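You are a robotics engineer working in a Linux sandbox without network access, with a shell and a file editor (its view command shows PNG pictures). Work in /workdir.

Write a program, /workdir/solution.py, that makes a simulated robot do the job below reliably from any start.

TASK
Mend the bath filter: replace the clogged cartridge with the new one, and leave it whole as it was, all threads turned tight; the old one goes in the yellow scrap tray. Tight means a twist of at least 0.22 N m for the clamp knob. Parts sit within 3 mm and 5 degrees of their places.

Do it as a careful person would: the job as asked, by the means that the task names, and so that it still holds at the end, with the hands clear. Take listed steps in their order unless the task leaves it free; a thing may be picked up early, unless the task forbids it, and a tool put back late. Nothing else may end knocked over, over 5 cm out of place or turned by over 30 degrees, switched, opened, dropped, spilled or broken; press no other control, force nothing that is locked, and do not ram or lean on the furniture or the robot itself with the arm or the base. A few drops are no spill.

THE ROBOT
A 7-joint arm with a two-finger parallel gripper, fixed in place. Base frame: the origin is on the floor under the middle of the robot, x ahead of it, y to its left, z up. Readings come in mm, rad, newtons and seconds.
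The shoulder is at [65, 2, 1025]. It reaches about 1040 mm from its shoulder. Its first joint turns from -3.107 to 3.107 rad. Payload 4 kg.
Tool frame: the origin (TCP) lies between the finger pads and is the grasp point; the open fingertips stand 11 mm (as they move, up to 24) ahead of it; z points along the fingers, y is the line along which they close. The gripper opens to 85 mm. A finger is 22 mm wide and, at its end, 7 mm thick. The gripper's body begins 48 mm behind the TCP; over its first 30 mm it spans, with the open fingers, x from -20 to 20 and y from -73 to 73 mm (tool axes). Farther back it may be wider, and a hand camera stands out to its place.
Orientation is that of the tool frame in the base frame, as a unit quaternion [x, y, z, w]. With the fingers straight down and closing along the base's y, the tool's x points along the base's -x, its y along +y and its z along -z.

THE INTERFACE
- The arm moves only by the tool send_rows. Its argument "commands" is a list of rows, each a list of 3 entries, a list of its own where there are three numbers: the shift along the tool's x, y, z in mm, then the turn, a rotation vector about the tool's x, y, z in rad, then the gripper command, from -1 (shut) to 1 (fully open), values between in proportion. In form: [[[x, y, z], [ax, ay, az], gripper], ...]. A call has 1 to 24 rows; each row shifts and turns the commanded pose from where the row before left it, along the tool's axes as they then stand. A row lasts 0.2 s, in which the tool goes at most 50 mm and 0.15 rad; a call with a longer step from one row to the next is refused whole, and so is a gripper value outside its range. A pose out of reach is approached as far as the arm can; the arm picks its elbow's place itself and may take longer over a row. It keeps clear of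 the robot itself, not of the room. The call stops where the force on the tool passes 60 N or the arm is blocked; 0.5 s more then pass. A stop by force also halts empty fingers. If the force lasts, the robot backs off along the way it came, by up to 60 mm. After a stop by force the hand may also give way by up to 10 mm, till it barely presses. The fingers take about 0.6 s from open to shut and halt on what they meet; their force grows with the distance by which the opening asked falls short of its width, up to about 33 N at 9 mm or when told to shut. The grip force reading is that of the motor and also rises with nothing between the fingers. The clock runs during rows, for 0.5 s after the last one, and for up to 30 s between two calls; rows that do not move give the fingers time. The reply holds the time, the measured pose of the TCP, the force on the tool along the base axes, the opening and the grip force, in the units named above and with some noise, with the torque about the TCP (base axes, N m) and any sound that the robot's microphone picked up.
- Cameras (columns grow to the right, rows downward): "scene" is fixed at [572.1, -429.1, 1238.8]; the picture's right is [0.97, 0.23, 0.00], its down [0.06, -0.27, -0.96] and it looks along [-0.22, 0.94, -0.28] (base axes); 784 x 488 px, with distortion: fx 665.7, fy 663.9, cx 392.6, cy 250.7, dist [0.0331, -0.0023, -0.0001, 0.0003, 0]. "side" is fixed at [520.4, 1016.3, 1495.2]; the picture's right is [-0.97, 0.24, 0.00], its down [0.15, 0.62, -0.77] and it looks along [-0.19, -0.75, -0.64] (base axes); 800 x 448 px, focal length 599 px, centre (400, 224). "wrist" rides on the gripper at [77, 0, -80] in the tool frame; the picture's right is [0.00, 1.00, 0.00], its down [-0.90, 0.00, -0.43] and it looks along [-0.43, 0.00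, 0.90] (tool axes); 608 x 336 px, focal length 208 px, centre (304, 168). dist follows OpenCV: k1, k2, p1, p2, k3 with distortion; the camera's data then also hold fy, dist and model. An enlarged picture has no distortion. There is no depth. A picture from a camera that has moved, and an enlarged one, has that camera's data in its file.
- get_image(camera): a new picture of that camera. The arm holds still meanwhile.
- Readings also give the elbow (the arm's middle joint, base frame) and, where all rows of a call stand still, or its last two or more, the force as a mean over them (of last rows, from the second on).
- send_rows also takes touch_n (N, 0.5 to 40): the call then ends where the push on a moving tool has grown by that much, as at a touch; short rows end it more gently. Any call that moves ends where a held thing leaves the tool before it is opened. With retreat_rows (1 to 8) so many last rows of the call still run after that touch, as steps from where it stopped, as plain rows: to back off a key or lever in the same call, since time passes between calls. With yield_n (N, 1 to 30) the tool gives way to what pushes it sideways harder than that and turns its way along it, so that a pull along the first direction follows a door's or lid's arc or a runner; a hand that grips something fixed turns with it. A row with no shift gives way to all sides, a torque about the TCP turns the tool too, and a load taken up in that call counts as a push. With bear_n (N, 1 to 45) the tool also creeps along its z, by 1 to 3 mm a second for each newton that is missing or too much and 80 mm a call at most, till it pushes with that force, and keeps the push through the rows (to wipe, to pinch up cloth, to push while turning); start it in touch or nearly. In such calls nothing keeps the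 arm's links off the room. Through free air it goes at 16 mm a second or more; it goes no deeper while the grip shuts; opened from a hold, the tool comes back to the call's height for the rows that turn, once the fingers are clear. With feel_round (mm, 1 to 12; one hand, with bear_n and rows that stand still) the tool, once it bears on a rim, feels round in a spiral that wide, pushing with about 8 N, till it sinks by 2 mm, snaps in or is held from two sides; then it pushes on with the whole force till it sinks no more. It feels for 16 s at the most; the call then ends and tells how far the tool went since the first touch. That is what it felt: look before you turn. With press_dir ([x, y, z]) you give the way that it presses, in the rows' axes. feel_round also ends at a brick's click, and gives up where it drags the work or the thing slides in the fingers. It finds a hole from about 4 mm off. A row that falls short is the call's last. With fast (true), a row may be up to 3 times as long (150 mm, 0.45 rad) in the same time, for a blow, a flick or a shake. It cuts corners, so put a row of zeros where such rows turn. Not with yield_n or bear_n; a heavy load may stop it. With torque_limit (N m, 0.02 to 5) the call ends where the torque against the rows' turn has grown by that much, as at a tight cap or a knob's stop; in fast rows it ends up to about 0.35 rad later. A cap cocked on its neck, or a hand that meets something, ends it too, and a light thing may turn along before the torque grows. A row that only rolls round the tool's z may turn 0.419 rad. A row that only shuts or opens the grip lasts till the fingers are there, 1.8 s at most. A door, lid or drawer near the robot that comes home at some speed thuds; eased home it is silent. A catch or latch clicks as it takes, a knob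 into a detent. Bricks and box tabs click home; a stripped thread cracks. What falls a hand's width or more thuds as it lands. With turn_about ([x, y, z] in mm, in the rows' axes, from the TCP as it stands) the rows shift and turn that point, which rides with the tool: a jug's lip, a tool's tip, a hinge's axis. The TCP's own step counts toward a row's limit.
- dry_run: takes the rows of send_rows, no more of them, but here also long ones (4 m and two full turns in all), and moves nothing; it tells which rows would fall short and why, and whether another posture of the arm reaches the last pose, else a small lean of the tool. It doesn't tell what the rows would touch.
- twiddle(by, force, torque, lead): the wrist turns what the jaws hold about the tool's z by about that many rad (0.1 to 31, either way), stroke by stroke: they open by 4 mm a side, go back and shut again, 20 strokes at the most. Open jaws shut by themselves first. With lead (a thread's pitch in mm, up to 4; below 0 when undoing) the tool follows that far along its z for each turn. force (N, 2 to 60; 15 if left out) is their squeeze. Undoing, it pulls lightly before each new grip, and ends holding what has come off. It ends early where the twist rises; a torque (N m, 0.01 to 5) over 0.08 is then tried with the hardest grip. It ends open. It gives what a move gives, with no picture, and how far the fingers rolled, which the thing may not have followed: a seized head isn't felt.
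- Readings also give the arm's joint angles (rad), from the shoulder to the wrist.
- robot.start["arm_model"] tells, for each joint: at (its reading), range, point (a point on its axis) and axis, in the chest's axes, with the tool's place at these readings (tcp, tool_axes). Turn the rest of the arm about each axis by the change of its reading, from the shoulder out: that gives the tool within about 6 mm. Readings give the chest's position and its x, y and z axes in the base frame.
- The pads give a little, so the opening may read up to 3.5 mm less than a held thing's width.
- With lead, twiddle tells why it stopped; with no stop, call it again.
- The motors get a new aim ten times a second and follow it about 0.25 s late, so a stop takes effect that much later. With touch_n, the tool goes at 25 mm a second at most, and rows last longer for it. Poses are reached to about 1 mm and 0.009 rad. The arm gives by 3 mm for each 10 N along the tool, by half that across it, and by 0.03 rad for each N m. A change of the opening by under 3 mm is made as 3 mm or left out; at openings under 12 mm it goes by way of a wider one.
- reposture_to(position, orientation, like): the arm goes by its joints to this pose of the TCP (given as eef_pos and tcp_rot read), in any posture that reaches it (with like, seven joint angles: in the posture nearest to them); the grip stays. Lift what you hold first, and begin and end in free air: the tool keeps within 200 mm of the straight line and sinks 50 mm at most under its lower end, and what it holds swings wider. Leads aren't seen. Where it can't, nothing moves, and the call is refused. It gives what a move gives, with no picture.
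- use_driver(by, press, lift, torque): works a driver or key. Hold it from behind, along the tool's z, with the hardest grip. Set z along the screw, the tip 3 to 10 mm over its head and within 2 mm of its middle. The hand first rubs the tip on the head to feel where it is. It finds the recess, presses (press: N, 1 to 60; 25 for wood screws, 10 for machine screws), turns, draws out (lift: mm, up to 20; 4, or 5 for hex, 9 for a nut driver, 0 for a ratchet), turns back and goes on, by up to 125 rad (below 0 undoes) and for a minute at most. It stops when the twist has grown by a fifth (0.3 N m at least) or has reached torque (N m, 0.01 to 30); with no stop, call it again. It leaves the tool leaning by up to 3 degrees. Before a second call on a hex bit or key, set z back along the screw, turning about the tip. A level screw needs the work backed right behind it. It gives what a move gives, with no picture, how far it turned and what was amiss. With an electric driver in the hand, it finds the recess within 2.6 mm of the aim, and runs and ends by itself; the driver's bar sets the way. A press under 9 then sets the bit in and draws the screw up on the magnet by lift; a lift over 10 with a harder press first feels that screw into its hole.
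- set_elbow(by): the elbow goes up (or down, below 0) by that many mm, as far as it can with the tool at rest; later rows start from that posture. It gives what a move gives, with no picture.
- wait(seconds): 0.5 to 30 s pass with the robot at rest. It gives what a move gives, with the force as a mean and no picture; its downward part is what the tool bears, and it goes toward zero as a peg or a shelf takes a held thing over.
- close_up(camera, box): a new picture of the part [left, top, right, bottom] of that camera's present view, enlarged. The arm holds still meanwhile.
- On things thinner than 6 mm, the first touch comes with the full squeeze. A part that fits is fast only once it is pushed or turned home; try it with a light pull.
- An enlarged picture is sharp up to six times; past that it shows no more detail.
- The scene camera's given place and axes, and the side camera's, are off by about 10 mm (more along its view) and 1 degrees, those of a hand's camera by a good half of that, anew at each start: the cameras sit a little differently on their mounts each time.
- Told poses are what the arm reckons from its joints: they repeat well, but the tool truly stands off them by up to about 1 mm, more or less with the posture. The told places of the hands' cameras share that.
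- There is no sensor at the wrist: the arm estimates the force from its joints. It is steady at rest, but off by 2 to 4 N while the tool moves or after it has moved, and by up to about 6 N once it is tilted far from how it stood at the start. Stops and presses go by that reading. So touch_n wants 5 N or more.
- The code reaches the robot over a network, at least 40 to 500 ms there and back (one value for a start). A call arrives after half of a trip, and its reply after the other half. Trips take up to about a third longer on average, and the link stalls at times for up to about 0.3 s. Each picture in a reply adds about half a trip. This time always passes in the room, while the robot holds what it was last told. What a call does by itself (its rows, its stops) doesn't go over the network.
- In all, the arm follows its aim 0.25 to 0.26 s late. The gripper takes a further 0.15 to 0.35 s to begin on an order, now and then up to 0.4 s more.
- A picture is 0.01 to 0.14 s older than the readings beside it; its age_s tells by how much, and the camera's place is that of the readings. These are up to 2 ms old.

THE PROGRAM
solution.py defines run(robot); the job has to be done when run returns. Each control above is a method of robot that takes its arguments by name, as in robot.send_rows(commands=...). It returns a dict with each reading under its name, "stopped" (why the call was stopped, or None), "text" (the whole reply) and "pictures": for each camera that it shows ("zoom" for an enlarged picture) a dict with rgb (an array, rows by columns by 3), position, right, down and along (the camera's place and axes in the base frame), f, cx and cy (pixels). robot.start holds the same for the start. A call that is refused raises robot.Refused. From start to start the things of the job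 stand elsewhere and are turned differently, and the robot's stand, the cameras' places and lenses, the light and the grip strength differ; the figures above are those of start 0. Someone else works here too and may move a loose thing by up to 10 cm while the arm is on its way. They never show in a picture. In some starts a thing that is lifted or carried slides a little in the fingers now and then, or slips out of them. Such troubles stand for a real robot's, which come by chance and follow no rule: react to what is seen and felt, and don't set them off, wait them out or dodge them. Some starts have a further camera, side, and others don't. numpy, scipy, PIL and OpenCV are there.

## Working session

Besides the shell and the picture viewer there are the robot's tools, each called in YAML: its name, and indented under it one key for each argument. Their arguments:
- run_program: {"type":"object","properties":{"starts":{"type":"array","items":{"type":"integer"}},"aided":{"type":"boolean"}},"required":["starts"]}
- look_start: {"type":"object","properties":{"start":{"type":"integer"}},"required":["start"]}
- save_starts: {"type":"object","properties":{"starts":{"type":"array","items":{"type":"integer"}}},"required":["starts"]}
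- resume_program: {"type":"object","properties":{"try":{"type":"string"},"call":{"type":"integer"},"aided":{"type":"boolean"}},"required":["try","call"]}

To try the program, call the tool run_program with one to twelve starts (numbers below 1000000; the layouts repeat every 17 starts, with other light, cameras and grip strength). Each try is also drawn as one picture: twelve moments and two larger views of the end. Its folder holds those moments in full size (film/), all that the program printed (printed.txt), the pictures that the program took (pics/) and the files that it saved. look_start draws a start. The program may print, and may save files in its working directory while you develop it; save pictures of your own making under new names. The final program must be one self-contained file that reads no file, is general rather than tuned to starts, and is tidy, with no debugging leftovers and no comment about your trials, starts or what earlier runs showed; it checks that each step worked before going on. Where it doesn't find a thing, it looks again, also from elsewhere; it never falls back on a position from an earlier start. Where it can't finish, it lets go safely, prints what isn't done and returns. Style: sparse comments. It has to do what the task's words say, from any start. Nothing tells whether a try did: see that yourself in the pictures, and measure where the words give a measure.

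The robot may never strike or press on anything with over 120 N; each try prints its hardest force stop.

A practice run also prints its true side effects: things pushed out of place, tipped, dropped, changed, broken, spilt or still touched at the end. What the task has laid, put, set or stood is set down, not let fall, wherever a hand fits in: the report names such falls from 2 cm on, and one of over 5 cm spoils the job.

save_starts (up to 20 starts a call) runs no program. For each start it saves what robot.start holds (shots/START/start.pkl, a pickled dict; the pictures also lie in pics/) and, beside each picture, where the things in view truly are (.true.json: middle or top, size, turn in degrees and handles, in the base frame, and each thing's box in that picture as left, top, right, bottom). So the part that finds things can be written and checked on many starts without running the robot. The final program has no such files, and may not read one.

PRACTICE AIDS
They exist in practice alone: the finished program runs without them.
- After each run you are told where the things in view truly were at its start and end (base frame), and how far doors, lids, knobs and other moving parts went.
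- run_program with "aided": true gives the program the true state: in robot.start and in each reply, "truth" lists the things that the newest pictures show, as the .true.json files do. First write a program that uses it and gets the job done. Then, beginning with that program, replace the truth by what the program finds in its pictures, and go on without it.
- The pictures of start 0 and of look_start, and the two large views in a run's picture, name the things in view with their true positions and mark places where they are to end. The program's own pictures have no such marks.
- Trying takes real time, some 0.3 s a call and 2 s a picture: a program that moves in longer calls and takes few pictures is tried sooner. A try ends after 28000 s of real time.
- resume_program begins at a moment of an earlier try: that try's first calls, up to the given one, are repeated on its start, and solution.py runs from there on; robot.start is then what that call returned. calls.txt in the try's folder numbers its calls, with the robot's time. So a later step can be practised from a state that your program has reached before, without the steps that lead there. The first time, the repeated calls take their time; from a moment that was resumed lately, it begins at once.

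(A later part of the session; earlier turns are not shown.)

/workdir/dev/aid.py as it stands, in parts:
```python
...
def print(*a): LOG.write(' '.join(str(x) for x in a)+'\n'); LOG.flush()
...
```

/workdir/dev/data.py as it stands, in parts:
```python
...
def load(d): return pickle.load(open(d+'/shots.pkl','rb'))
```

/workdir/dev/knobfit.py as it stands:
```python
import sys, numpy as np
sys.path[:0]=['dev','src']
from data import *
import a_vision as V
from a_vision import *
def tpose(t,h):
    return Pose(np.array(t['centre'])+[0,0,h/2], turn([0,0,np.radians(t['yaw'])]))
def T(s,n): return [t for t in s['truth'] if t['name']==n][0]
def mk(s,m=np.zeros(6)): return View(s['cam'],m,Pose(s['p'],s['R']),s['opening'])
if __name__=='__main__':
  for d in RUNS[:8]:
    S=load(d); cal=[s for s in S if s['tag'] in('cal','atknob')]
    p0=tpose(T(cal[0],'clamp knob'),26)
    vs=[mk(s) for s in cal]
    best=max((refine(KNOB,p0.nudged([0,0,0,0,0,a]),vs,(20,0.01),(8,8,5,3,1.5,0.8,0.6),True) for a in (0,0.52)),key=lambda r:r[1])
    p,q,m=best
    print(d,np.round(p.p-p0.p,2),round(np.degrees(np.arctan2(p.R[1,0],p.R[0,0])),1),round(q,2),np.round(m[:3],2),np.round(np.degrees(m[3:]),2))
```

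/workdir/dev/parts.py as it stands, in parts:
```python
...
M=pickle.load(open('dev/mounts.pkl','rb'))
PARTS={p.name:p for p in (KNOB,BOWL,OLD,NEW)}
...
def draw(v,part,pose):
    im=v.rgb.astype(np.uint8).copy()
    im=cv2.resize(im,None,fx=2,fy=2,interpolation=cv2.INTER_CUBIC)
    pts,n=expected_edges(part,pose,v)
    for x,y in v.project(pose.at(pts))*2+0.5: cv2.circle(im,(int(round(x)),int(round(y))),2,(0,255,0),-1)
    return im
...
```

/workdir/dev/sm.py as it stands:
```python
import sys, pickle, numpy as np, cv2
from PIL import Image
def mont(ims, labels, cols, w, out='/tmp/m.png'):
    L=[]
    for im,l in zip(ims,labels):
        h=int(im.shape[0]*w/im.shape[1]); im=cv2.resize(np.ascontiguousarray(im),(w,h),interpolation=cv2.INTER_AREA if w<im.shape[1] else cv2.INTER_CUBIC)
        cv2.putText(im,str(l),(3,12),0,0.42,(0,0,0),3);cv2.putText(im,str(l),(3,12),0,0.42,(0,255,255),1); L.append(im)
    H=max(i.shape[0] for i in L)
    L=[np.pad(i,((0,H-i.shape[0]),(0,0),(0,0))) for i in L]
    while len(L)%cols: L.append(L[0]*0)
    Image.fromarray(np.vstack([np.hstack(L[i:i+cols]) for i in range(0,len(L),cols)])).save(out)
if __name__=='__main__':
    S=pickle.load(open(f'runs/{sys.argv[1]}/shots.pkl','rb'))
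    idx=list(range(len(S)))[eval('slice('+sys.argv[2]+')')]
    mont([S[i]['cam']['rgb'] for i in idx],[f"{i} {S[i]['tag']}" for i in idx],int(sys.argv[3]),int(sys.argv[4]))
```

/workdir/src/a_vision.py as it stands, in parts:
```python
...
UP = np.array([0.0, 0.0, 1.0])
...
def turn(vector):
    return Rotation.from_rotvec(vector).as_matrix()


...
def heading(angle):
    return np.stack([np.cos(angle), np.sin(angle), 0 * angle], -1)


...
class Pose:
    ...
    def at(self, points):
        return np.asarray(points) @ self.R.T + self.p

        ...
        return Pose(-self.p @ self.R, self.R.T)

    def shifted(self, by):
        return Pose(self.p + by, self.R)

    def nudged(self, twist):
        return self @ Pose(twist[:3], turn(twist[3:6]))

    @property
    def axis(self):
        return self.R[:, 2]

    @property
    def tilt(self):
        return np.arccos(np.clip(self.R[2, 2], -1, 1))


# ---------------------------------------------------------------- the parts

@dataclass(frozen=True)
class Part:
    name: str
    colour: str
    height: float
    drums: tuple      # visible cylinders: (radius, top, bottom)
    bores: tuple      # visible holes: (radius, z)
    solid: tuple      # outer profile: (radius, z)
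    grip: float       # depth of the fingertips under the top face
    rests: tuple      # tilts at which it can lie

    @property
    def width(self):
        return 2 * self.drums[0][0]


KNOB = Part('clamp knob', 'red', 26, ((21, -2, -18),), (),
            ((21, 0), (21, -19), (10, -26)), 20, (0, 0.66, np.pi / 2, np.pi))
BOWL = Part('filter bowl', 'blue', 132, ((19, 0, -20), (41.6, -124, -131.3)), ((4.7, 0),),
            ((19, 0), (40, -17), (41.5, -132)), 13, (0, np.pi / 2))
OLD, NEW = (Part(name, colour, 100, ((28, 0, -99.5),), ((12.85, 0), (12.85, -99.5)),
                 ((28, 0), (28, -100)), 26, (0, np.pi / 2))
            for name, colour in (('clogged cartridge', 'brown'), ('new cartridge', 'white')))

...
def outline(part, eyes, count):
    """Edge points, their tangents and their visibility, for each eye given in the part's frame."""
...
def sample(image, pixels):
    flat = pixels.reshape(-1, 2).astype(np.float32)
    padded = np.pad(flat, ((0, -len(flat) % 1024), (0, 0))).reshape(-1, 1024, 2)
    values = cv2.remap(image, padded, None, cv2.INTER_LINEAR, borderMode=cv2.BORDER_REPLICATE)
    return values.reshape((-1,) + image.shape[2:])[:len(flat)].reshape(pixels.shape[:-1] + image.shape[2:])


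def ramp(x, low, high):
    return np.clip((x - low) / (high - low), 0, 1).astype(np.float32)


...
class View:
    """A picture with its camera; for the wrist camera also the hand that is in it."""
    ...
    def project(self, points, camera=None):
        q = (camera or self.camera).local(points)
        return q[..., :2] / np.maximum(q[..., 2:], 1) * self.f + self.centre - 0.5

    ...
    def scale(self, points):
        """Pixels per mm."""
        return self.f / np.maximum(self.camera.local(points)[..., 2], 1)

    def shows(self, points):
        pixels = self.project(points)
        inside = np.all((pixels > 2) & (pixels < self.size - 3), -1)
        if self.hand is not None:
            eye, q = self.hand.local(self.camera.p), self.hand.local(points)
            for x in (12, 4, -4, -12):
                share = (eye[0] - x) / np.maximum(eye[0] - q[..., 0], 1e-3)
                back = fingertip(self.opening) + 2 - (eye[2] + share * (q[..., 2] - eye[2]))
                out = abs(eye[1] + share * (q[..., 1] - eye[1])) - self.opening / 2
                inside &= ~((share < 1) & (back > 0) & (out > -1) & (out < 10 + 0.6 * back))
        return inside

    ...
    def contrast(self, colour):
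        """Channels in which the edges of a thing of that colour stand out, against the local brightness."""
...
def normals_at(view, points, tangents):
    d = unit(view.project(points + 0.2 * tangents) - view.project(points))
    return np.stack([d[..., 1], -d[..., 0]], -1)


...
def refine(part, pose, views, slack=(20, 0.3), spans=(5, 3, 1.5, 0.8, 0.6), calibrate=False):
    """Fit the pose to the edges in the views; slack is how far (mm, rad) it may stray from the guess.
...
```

```bash
cd /workdir; cat runs/018_start0/printed.txt | cut -c1-1500; cat > /tmp/a.py <<'EOF'
import sys
sys.path[:0]=['dev','src']
from parts import *
o=pickle.load(open('runs/018_start0/o.pkl','rb')); ims=[]
for l,c in o:
    v=View(c); h=Pose(l['eef_pos'],Rotation.from_quat(l['tcp_rot']).as_matrix()); im=c['rgb'].copy()
    for P in [(0,0,0),(77,0,-80),(97,0,-80),(57,0,-80),(77,0,-100),(77,0,-60),(77,25,-80),(77,-25,-80),(0,73,-48),(0,-73,-48),(38,0,-100),(-38,0,-100),(0,0,-150)]:
        cv2.circle(im,tuple(v.project(h.at(P)).round().astype(int)),3,(0,255,0),-1)
    ims.append(im)
mont(ims,[1,2,3],2,900)
EOF
python /tmp/a.py
```

```text
{'stopped': None, 'time': 30.8, 'eef_pos': [494.7, 452.7, 957.6], 'tcp_rot': [0.991, -0.13, -0.001, 0.001], 'force': [-0.2, -0.9, 2.4], 'wrist_torque': [0.09, -0.04, 0.19], 'opening': 58.0, 'gripper_force': 0.1, 'joint angles': [0.852, 0.848, 0.131, 0.84, -0.099, 1.461, -1.016], 'elbow': [271.8, 234.0, 1303.0], 'chest position': [-0.0, 0.1, 1024.7], 'chest axes': [[1.0, 0.0, 0.0], [0.0, 1.0, 0.0], [0.0, 0.0, 1.0]], '2.50 times; it has an f, cx and cy of its own': '', 'arm_model': {'at': [1.97065, -0.50946, 1.17688, 1.34129, 0.50684, 1.95861, 2.50874], 'range': [[-3.05433, 3.05433], [-2.19911, 2.19911], [-3.05433, 3.05433], [0.03491, 2.53073], [-3.05433, 3.05433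], [-2.04204, 2.04204], [-3.05433, 3.05433]], 'point': [[60.0, 0.0, -128.4], [64.9, 2.1, 0.0], [110.8, -89.9, 183.7], [146.5, -180.7, 370.2], [297.4, -62.6, 452.5], [376.1, -4.4, 492.8], [376.3, -3.7, 325.4]], 'axis': [[0.0, 0.0, 1.0], [-0.9211, -0.3893, 0.0], [-0.1899, 0.4493, -0.873], [-0.6673, 0.5931, 0.4504], [-0.7445, -0.5483, -0.3809], [-0.5936, 0.8047, 0.0018], [-0.0014, -0.0032, 1.0]], 'slides': [False, False, False, False, False, False, False], 'tcp': [376.5, -3.2, 183.3], 'tool_axes': [[-1.0, -0.0028, -0.0014], [-0.0028, 1.0, 0.0032], [0.0014, 0.0032, -1.0]]}}
{'stopped': None, 'text': 'every row is in reach', 'every row is in reach': '', 'truth': [{'name': 'new cartridge', 'centre': [600.0, 332.0, 810.0], 'size': [56.0, 56.0, 100.0], 'yaw': 74.0, 'tilt': 0, 'foot_top_z': [760.0, 860.0]}, {'name': 'filter bowl', 'centre': [495.0, 453.0, 862.0], 'size': [80.0, 80.0, 132.0], 'yaw': -45.0, 'tilt': 0, 'foot_top_z': [796.0, 928.0]}, {'name': 'clamp knob', 'centre': [495.0, 453.0, 941.0], 'size': [42.0, 42.0, 26.0], 'yaw': -45.0, 'tilt': 0, 'foot_top_z': [928.0, 954.0]}, {'name': 'clogged cartridge', 'centre': [495.0, 453.0, 854.0], 'size': [56.0, 56.0, 100.0], 'yaw': -45.0, 'tilt': 0, 'foot_top_z': [804.0, 904.0]}, {'name': 'yellow scrap tray', 'top': [258.0, 563.0, 764.0], 'size': [144.0, 134.0], 'yaw': -41.0}, {'name': 'filter base', 'centre': [495.0, 453.0, 850.0], 'size': [210.0, 120.0, 180.0], 'yaw': -45.0, 'tilt': 0, 'foot_top_z': [760.0, 940.0]}, {'name': 'yellow scrap tray', 'centre': [258.0, 563.0, 777.0], 'size': [150.0, 140.0, 35.0], 'yaw': -41.0, 'tilt': 0, 'foot_top_z': [760.0, 795.0]}, {'name': 'sponge', 'centre': [778.0, 453.0, 776.0], 'corners': [[831.0, 461.0, 763.0], [750.0, 499.0, 763.0], [724.0, 445.0, 777.0], [806.0, 407.0, 789.0]], 'top_z': 792.0},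 {'name': 'stained cotton rag', 'centre': [677.0, 697.0, 763.0], 'corners': [[900.0, 718.0, 765.0], [642.0, 918.0, 763.0], [432.0, 668.0, 767.0], [690.0, 468.0, 764.0]], 'top_z': 767.0, 'own_corners': [[432.0, 668.0, 767.0], [690.0, 468.0, 764.0], [900.0, 718.0, 765.0], [
{'stopped': None, 'text': 'every row is in reach', 'every row is in reach': '', 'truth': [{'name': 'new cartridge', 'centre': [600.0, 332.0, 810.0], 'size': [56.0, 56.0, 100.0], 'yaw': 74.0, 'tilt': 0, 'foot_top_z': [760.0, 860.0]}, {'name': 'filter bowl', 'centre': [495.0, 453.0, 862.0], 'size': [80.0, 80.0, 132.0], 'yaw': -45.0, 'tilt': 0, 'foot_top_z': [796.0, 928.0]}, {'name': 'clamp knob', 'centre': [495.0, 453.0, 941.0], 'size': [42.0, 42.0, 26.0], 'yaw': -45.0, 'tilt': 0, 'foot_top_z': [928.0, 954.0]}, {'name': 'clogged cartridge', 'centre': [495.0, 453.0, 854.0], 'size': [56.0, 56.0, 100.0], 'yaw': -45.0, 'tilt': 0, 'foot_top_z': [804.0, 904.0]}, {'name': 'yellow scrap tray', 'top': [258.0, 563.0, 764.0], 'size': [144.0, 134.0], 'yaw': -41.0}, {'name': 'filter base', 'centre': [495.0, 453.0, 850.0], 'size': [210.0, 120.0, 180.0], 'yaw': -45.0, 'tilt': 0, 'foot_top_z': [760.0, 940.0]}, {'name': 'yellow scrap tray', 'centre': [258.0, 563.0, 777.0], 'size': [150.0, 140.0, 35.0], 'yaw': -41.0, 'tilt': 0, 'foot_top_z': [760.0, 795.0]}, {'name': 'sponge', 'centre': [778.0, 453.0, 776.0], 'corners': [[831.0, 461.0, 763.0], [750.0, 499.0, 763.0], [724.0, 445.0, 777.0], [806.0, 407.0, 789.0]], 'top_z': 792.0}, {'name': 'stained cotton rag', 'centre': [677.0, 697.0, 763.0], 'corners': [[900.0, 718.0, 765.0], [642.0, 918.0, 763.0], [432.0, 668.0, 767.0], [690.0, 468.0, 764.0]], 'top_z': 767.0, 'own_corners': [[432.0, 668.0, 767.0], [690.0, 468.0, 764.0], [900.0, 718.0, 765.0], [
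{'stopped': None, 'text': 'would fall short: row 1, 2 (row 1: joint 6, 7 at its end (1 is at the shoulder); short by 9.0 mm and 0.541 rad; another posture of the arm reaches the last pose)', 'would fall short': 'row 1, 2 (row 1: joint 6, 7 at its end (1 is at the shoulder); short by 9.0 mm and 0.541 rad; another posture of the arm reaches the last pose)', 'truth': [{'name': 'new cartridge', 'centre': [600.0, 332.0, 810.0], 'size': [56.0, 56.0, 100.0], 'yaw': 74.0, 'tilt': 0, 'foot_top_z': [760.0, 860.0]}, {'name': 'filter bowl', 'centre': [495.0, 453.0, 862.0], 'size': [80.0, 80.0, 132.0], 'yaw': -45.0, 'tilt': 0, 'foot_top_z': [796.0, 928.0]}, {'name': 'clamp knob', 'centre': [495.0, 453.0, 941.0], 'size': [42.0, 42.0, 26.0], 'yaw': -45.0, 'tilt': 0, 'foot_top_z': [928.0, 954.0]}, {'name': 'clogged cartridge', 'centre': [495.0, 453.0, 854.0], 'size': [56.0, 56.0, 100.0], 'yaw': -45.0, 'tilt': 0, 'foot_top_z': [804.0, 904.0]}, {'name': 'yellow scrap tray', 'top': [258.0, 563.0, 764.0], 'size': [144.0, 134.0], 'yaw': -41.0}, {'name': 'filter base', 'centre': [495.0, 453.0, 850.0], 'size': [210.0, 120.0, 180.0], 'yaw': -45.0, 'tilt': 0, 'foot_top_z': [760.0, 940.0]}, {'name': 'yellow scrap tray', 'centre': [258.0, 563.0, 777.0], 'size': [150.0, 140.0, 35.0], 'yaw': -41.0, 'tilt': 0, 'foot_top_z': [760.0, 795.0]}, {'name': 'sponge', 'centre': [778.0, 453.0, 776.0], 'corners': [[831.0, 461.0, 763.0], [750.0, 499.0, 763.0], [724.0, 445.0, 777.0], [806.0, 407.0, 789.0]], 'top_z': 7
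```

View /tmp/m.png

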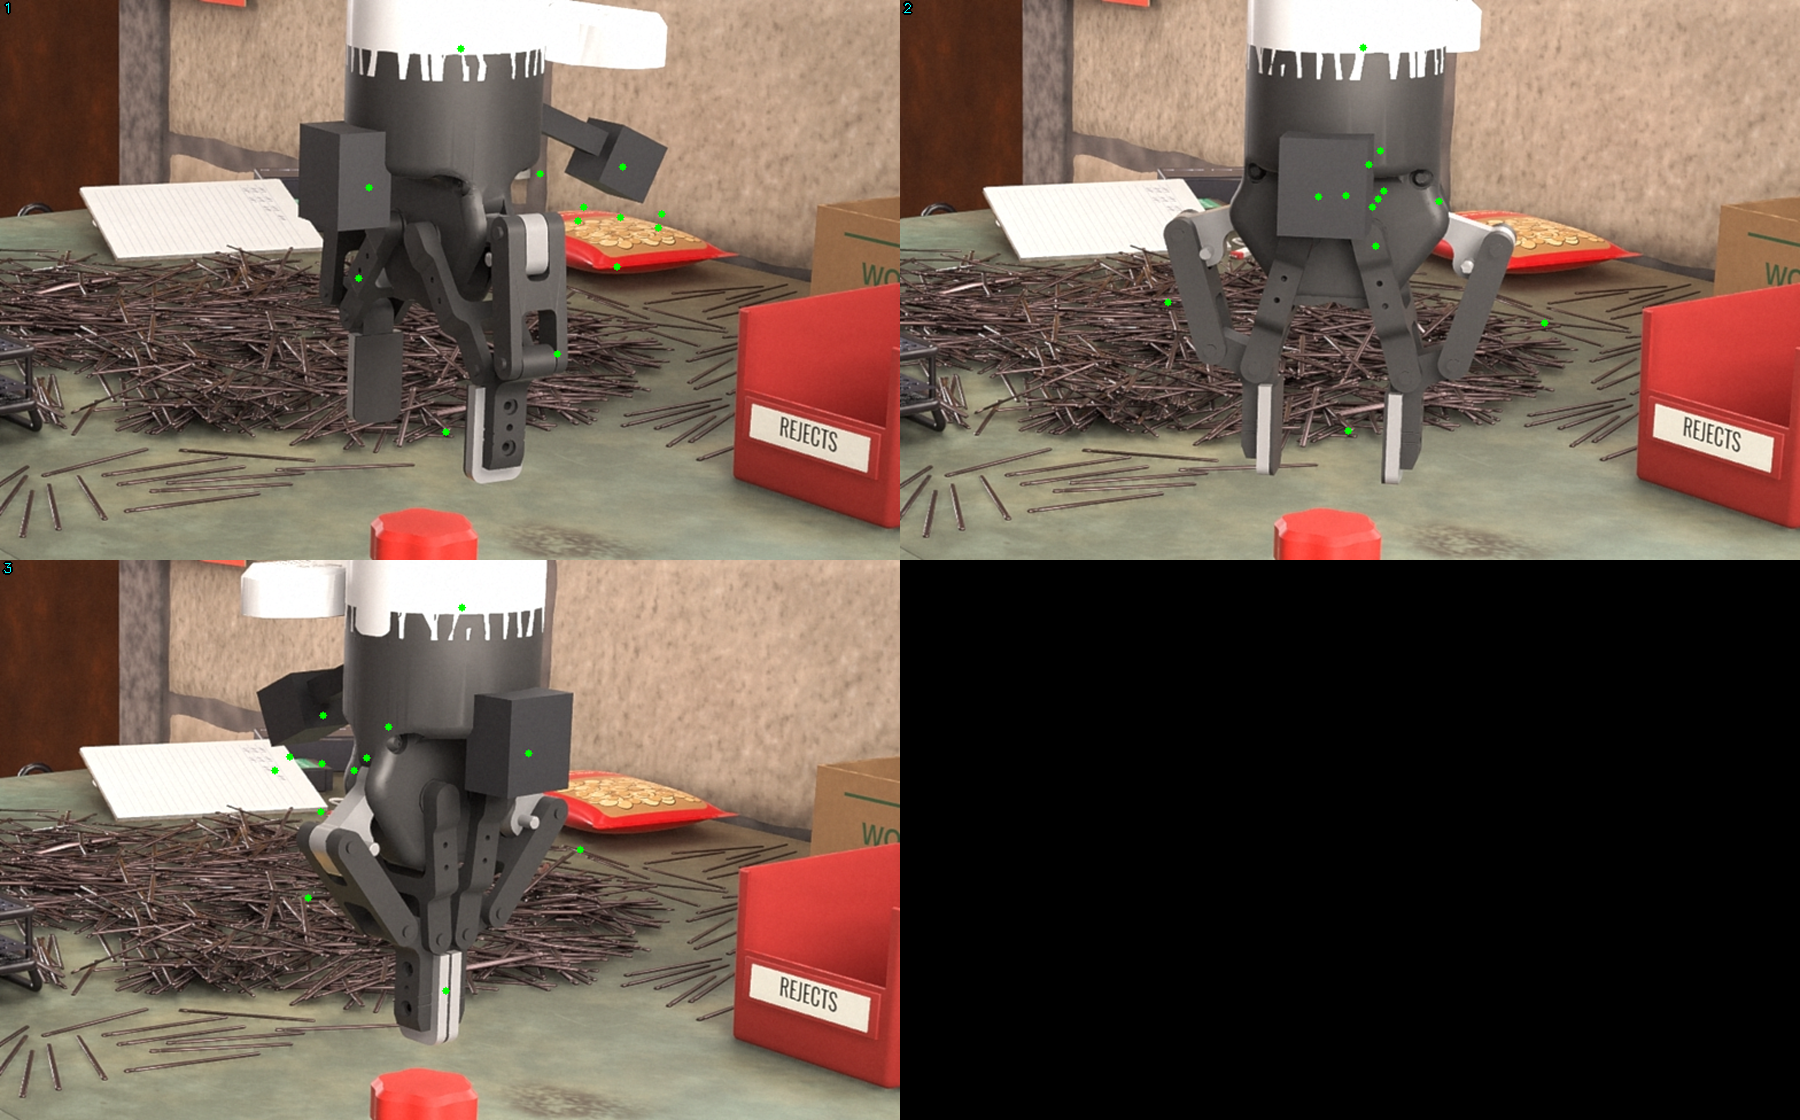

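```bash
cd /workdir; python - <<'EOF'
s=open('src/a_vision.py').read()
s=s.replace('''    @property
    def width(self):
        return 2 * self.drums[0][0]
''','''    @property
    def radius(self):
        return self.drums[0][0]

    def rise(self, tilt):
        """Height of the top's middle over the part's lowest point."""
        return max(r * np.sin(tilt) - z * np.cos(tilt) for r, z in self.solid)

    def hull(self):
        ring = heading(np.linspace(0, 2 * np.pi, 12, endpoint=False))
        return np.vstack([r * ring + z * UP for r, z in self.solid])
''')
s=s.replace("((19, 0), (40, -17), (41.5, -132))","((19, 0), (41.5, -22), (41.5, -132))")
s+='''

def colour_points(part):
    radius, top, bottom = part.drums[0]
    ring = 0.72 * radius * heading(np.linspace(0, 2 * np.pi, 8, endpoint=False))
    return np.vstack([ring + (top + share * (bottom - top)) * UP for share in (0.02, 0.3, 0.85)])


def scores(part, view, tops, turns, blur):
    """How well the picture's edges and colours suit each of many poses."""
    sigma = max(0.7, blur * float(view.scale(tops.mean(0))))
    image = cv2.GaussianBlur(view.contrast(part.colour), (0, 0), sigma)
    dy, dx = (d[..., :3] * (2 + 2 * sigma) / image[..., 3:] for d in np.gradient(image, axis=(0, 1)))
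    tensor = cv2.merge([np.sum(a * b, -1) for a, b in ((dx, dx), (dx, dy), (dy, dy))])
    likeness, result = view.likeness(part.colour), []
    for i in range(0, len(tops), 2000):
        p, R = tops[i:i + 2000, None], turns[i:i + 2000].transpose(0, 2, 1)
        points, tangents, seen = outline(part, ((view.camera.p - p) @ R.transpose(0, 2, 1))[:, 0], 24)
        points = points @ R + p
        pixels = view.project(points)
        nx, ny = np.moveaxis(normals_at(view, points, tangents @ R), -1, 0)
        xx, xy, yy = np.moveaxis(sample(tensor, pixels), -1, 0)
        across = np.maximum(xx * nx * nx + 2 * xy * nx * ny + yy * ny * ny, 0)
        edge = ramp(np.sqrt(across), 0.03, 0.3) * (across / (xx + yy + 1e-6)) ** 2 * view.frames(pixels)
        colour = sample(likeness, view.project(colour_points(part) @ R + p)).mean(1)
        result.append(np.sum(edge * seen, 1) / seen.sum(1) * colour ** 2)
    return np.concatenate(result)


def verified(part, pose, view, slack=(20, 0.2), span=5):
    """The refined pose and its merit, which is 0 if the picture doesn't bear it out."""
    spins = (0, 0.35, -0.35) if part is KNOB else (0,)
    pose, share, _ = max((refine(part, pose.nudged([0, 0, 0, 0, 0, spin]), [view], slack, (span, 3, 1.5, 0.8, 0.6))
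                          for spin in spins), key=lambda fit: fit[1])
    points = pose.at(colour_points(part))
    shown = view.shows(points)
    colour = sample(view.likeness(part.colour), view.project(points))[shown].sum() / max(shown.sum(), 8)
    return pose, share * colour * (share > 0.5 and colour > 0.5)


def best_of(part, view, tops, turns, blur, slack, count=5):
    """The best verified pose out of many guesses, or None."""
    best, merit = None, 0
    rating = scores(part, view, tops, turns, blur) if len(tops) else np.zeros(1)
    least = max(0.06, 0.5 * rating.max())
    for _ in range(count):
        i = rating.argmax()
        if rating[i] < least:
            break
        pose, value = verified(part, Pose(tops[i], turns[i]), view, slack, 4)
        if value > merit + 0.02:
            best, merit = pose, value
        rating[(np.linalg.norm(tops - tops[i], axis=1) < 12) & (turns[:, :, 2] @ turns[i, :, 2] > 0.85)] = 0
    return best


def search(part, view, near, radius, floors, tilts):
    """Look for the part at rest on any of the floors, within the radius."""
    step, depth = 4.0, (part.drums[0][1] + part.drums[0][2]) / 2
    steps = np.arange(-radius, radius + 1, step)
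    grid = np.stack(np.meshgrid(steps, steps, [0]), -1).reshape(-1, 3)
    grid = grid[np.linalg.norm(grid, axis=1) <= radius] + near * [1, 1, 0]
    side = int(part.radius * view.scale(np.r_[near[:2], floors[0] + 30])) | 1
    patches = cv2.blur(view.likeness(part.colour), (side, side))
    tops, turns = [], []
    for floor in floors:
        for tilt in tilts:
            middles = grid + (floor + part.rise(tilt) + depth * np.cos(tilt)) * UP
            pixels = view.project(middles)
            middles = middles[(sample(patches, pixels) > 0.3) & view.frames(pixels)]
            for way in np.radians(np.arange(0, 180 if part.reversible else 360, 12)) if 0 < tilt < 3 else [0.0]:
                R = turn(way * UP) @ turn([0, tilt, 0])
                tops.append(middles - depth * R[:, 2])
                turns.append(np.broadcast_to(R, (len(middles), 3, 3)))
    return best_of(part, view, np.concatenate(tops), np.concatenate(turns), 2.0, (20, 0.2))
'''
s=s.replace('''    def shows(self, points):
        pixels = self.project(points)
        inside = np.all((pixels > 2) & (pixels < self.size - 3), -1)
''','''    def frames(self, pixels):
        return np.all((pixels > 2) & (pixels < self.size - 3), -1)

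    def shows(self, points):
        """Which points are in the picture and not behind a finger."""
        inside = self.frames(self.project(points))
''')
s=s.replace("    rests: tuple      # tilts at which it can lie\n","    rests: tuple      # tilts at which it can lie\n    reversible: bool = False\n").replace("26, (0, np.pi / 2))\n            for","26, (0, np.pi / 2), True)\n            for")
open('src/a_vision.py','w').write(s)
EOF
cat > dev/wide.py <<'EOF'
import sys,time
sys.path[:0]=['dev','src']
from parts import *
bad=[];L=[];n=0;t0=time.time()
for d in RUNS[int(sys.argv[1])::int(sys.argv[2])]:
    for i,s in enumerate(load(d)):
        tag=s['tag']
        if tag.split()[0] not in ('survey','parked','high','lost') or s['cam']['rgb'].shape[0]!=336: continue
        v=mk(s,M[d])
        for t in s['truth']:
            if t['name'] not in PARTS: continue
            P=PARTS[t['name']]; c=np.array(t['centre'])
            if t['foot_top_z'][0]>770: continue
            px=v.project(c+[0,0,P.height/2])
            if not v.shows(c+[0,0,P.height/2]) or abs(px[0]-304)>200 or px[1]<40: continue
            f=search(P,v,c+[40,-30,0],150,[760],P.rests); n+=1
            e=None if f is None else f.at([0,0,-P.height/2])-c
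            if f is None or np.linalg.norm(e)>8 or abs(np.degrees(f.tilt)-t['tilt'])>10:
                print(d,i,tag,P.name,t['tilt'],None if f is None else (np.round(e,1),round(np.degrees(f.tilt))))
                im=draw(v,P,f) if f else cv2.resize(v.rgb.astype(np.uint8),None,fx=2,fy=2)
                x,y=(v.project(c)*2).astype(int); im=np.pad(im,((150,150),(150,150),(0,0)))[y:y+300,x:x+300]
                bad.append(im); L.append(d[9:]+' %d '%i+P.name[:5])
print(n,len(bad),time.time()-t0)
if bad: mont(bad[:36],L,6,300)
EOF
python dev/wide.py 0 2
```

```text
runs/009_start0 11 parked knob clamp knob 0 (array([-1.6, -0.8, -2.6]), 173)
runs/009_start0 28 parked old clamp knob 0 (array([-4.3,  3.2, -2.2]), 36)
runs/009_start0 49 high clamp knob clamp knob 0 (array([-1.4, -1.9, -6.9]), 176)
runs/010_start10 11 parked knob clamp knob 0 (array([-2.6, -2.5, -6.9]), 171)
runs/010_start10 12 high filter bowl clamp knob 0 (array([-12.2, -10. , -15.8]), 171)
runs/010_start10 20 high clogged cartridge clamp knob 0 (array([-20.1, -18.9, -36.9]), 39)
runs/010_start10 47 high clamp knob clamp knob 0 (array([-2.8, -3.1, -6.3]), 169)
runs/010_start13 11 parked knob clamp knob 0 (array([-3.2, -1.8, -7. ]), 171)
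runs/010_start13 12 high filter bowl clamp knob 0 (array([-16. ,  -2.3, -17. ]), 38)
runs/010_start13 20 high clogged cartridge clamp knob 0 (array([-33.9,  -5.8, -39.4]), 40)
runs/010_start13 47 high clamp knob clamp knob 0 (array([-3.1, -1.6, -7.1]), 170)
runs/010_start3 11 parked knob clamp knob 0 (array([-2.3, -3.3, -5.3]), 172)
runs/010_start3 28 parked old clamp knob 0 (array([-0.8,  0.4, -1.4]), 31)
runs/010_start3 47 high clamp knob clamp knob 0 (array([-2.2, -3.8, -7.8]), 172)
runs/010_start5 11 parked knob clamp knob 0 (array([-1.7, -3.7, -9.9]), 8)
runs/010_start5 12 high filter bowl clamp knob 0 (array([  1.6, -10.7,  -0.3]), 179)
runs/010_start5 20 high clogged cartridge clamp knob 0 (array([ 1.4, -9.3, -0.3]), 179)
runs/010_start5 29 high new cartridge clamp knob 0 (array([ -1.1, -12.1, -11. ]), 34)
runs/010_start5 47 high clamp knob clamp knob 0 (array([ -0.9,  -4.4, -10.1]), 8)
runs/010_start8 11 parked knob clamp knob 0 (array([-0.5, -2.4, -4.3]), 172)
runs/010_start8 20 high clogged cartridge filter bowl 0 None
runs/010_start8 28 parked old clamp knob 0 (array([-5.2, -0.3, -6.8]), 30)
runs/010_start8 29 high new cartridge filter bowl 0 (array([-65.4,  62.7, -24.9]), 89)
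runs/012_start1001 47 high clamp knob clamp knob 0 (array([-1.2, -2.3, -6.1]), 172)
runs/012_start14 11 parked knob clamp knob 0 (array([ 0.3, -4.4, -8.5]), 11)
runs/012_start14 28 parked old clamp knob 0 (array([-7.3, -3.1, -8.2]), 39)
runs/012_start14 47 high clamp knob clamp knob 0 (array([  0.4,  -5.1, -12.3]), 7)
runs/012_start16 11 parked knob clamp knob 0 (array([ 1.1, -3.2, -8.1]), 176)
runs/012_start16 28 parked old clamp knob 0 (array([-4.4,  0.6, -5.8]), 29)
runs/012_start16 38 high filter bowl clamp knob 0 (array([ -5.5, -10.3, -14. ]), 37)
runs/012_start16 47 high clamp knob clamp knob 0 (array([ 1.1, -2.7, -6.2]), 176)
runs/012_start3003 11 parked knob clamp knob 0 (array([ -0.5,  -4.3, -13.8]), 37)
runs/012_start5005 11 parked knob clamp knob 0 (array([ 2.4, -2.5, -4.3]), 22)
runs/012_start5005 19 parked bowl clamp knob 0 (array([ 1.9,  4.4, -8. ]), 5)
runs/012_start5005 28 parked old clamp knob 0 (array([ -6.6,   7.3, -12. ]), 1)
runs/012_start5005 39 high filter bowl clamp knob 0 (array([ 1.8,  4.7, -7.5]), 4)
runs/012_start5005 48 high clamp knob clamp knob 0 (array([ 2.3, -0.9, -1. ]), 174)
runs/012_start7 11 parked knob clamp knob 0 (array([ -1.3,  -4.8, -11.7]), 45)
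runs/012_start7 19 parked bowl clamp knob 0 (array([-3.9,  3.8, -3.9]), 34)
runs/012_start7 28 parked old clamp knob 0 (array([-12.8,   3. , -10.8]), 2)
runs/012_start7 38 high filter bowl clamp knob 0 (array([-4.4,  4.3, -6.1]), 6)
runs/012_start7 47 high clamp knob clamp knob 0 (array([-1.8, -2.6, -5.4]), 23)
131 42 41.61851906776428
```

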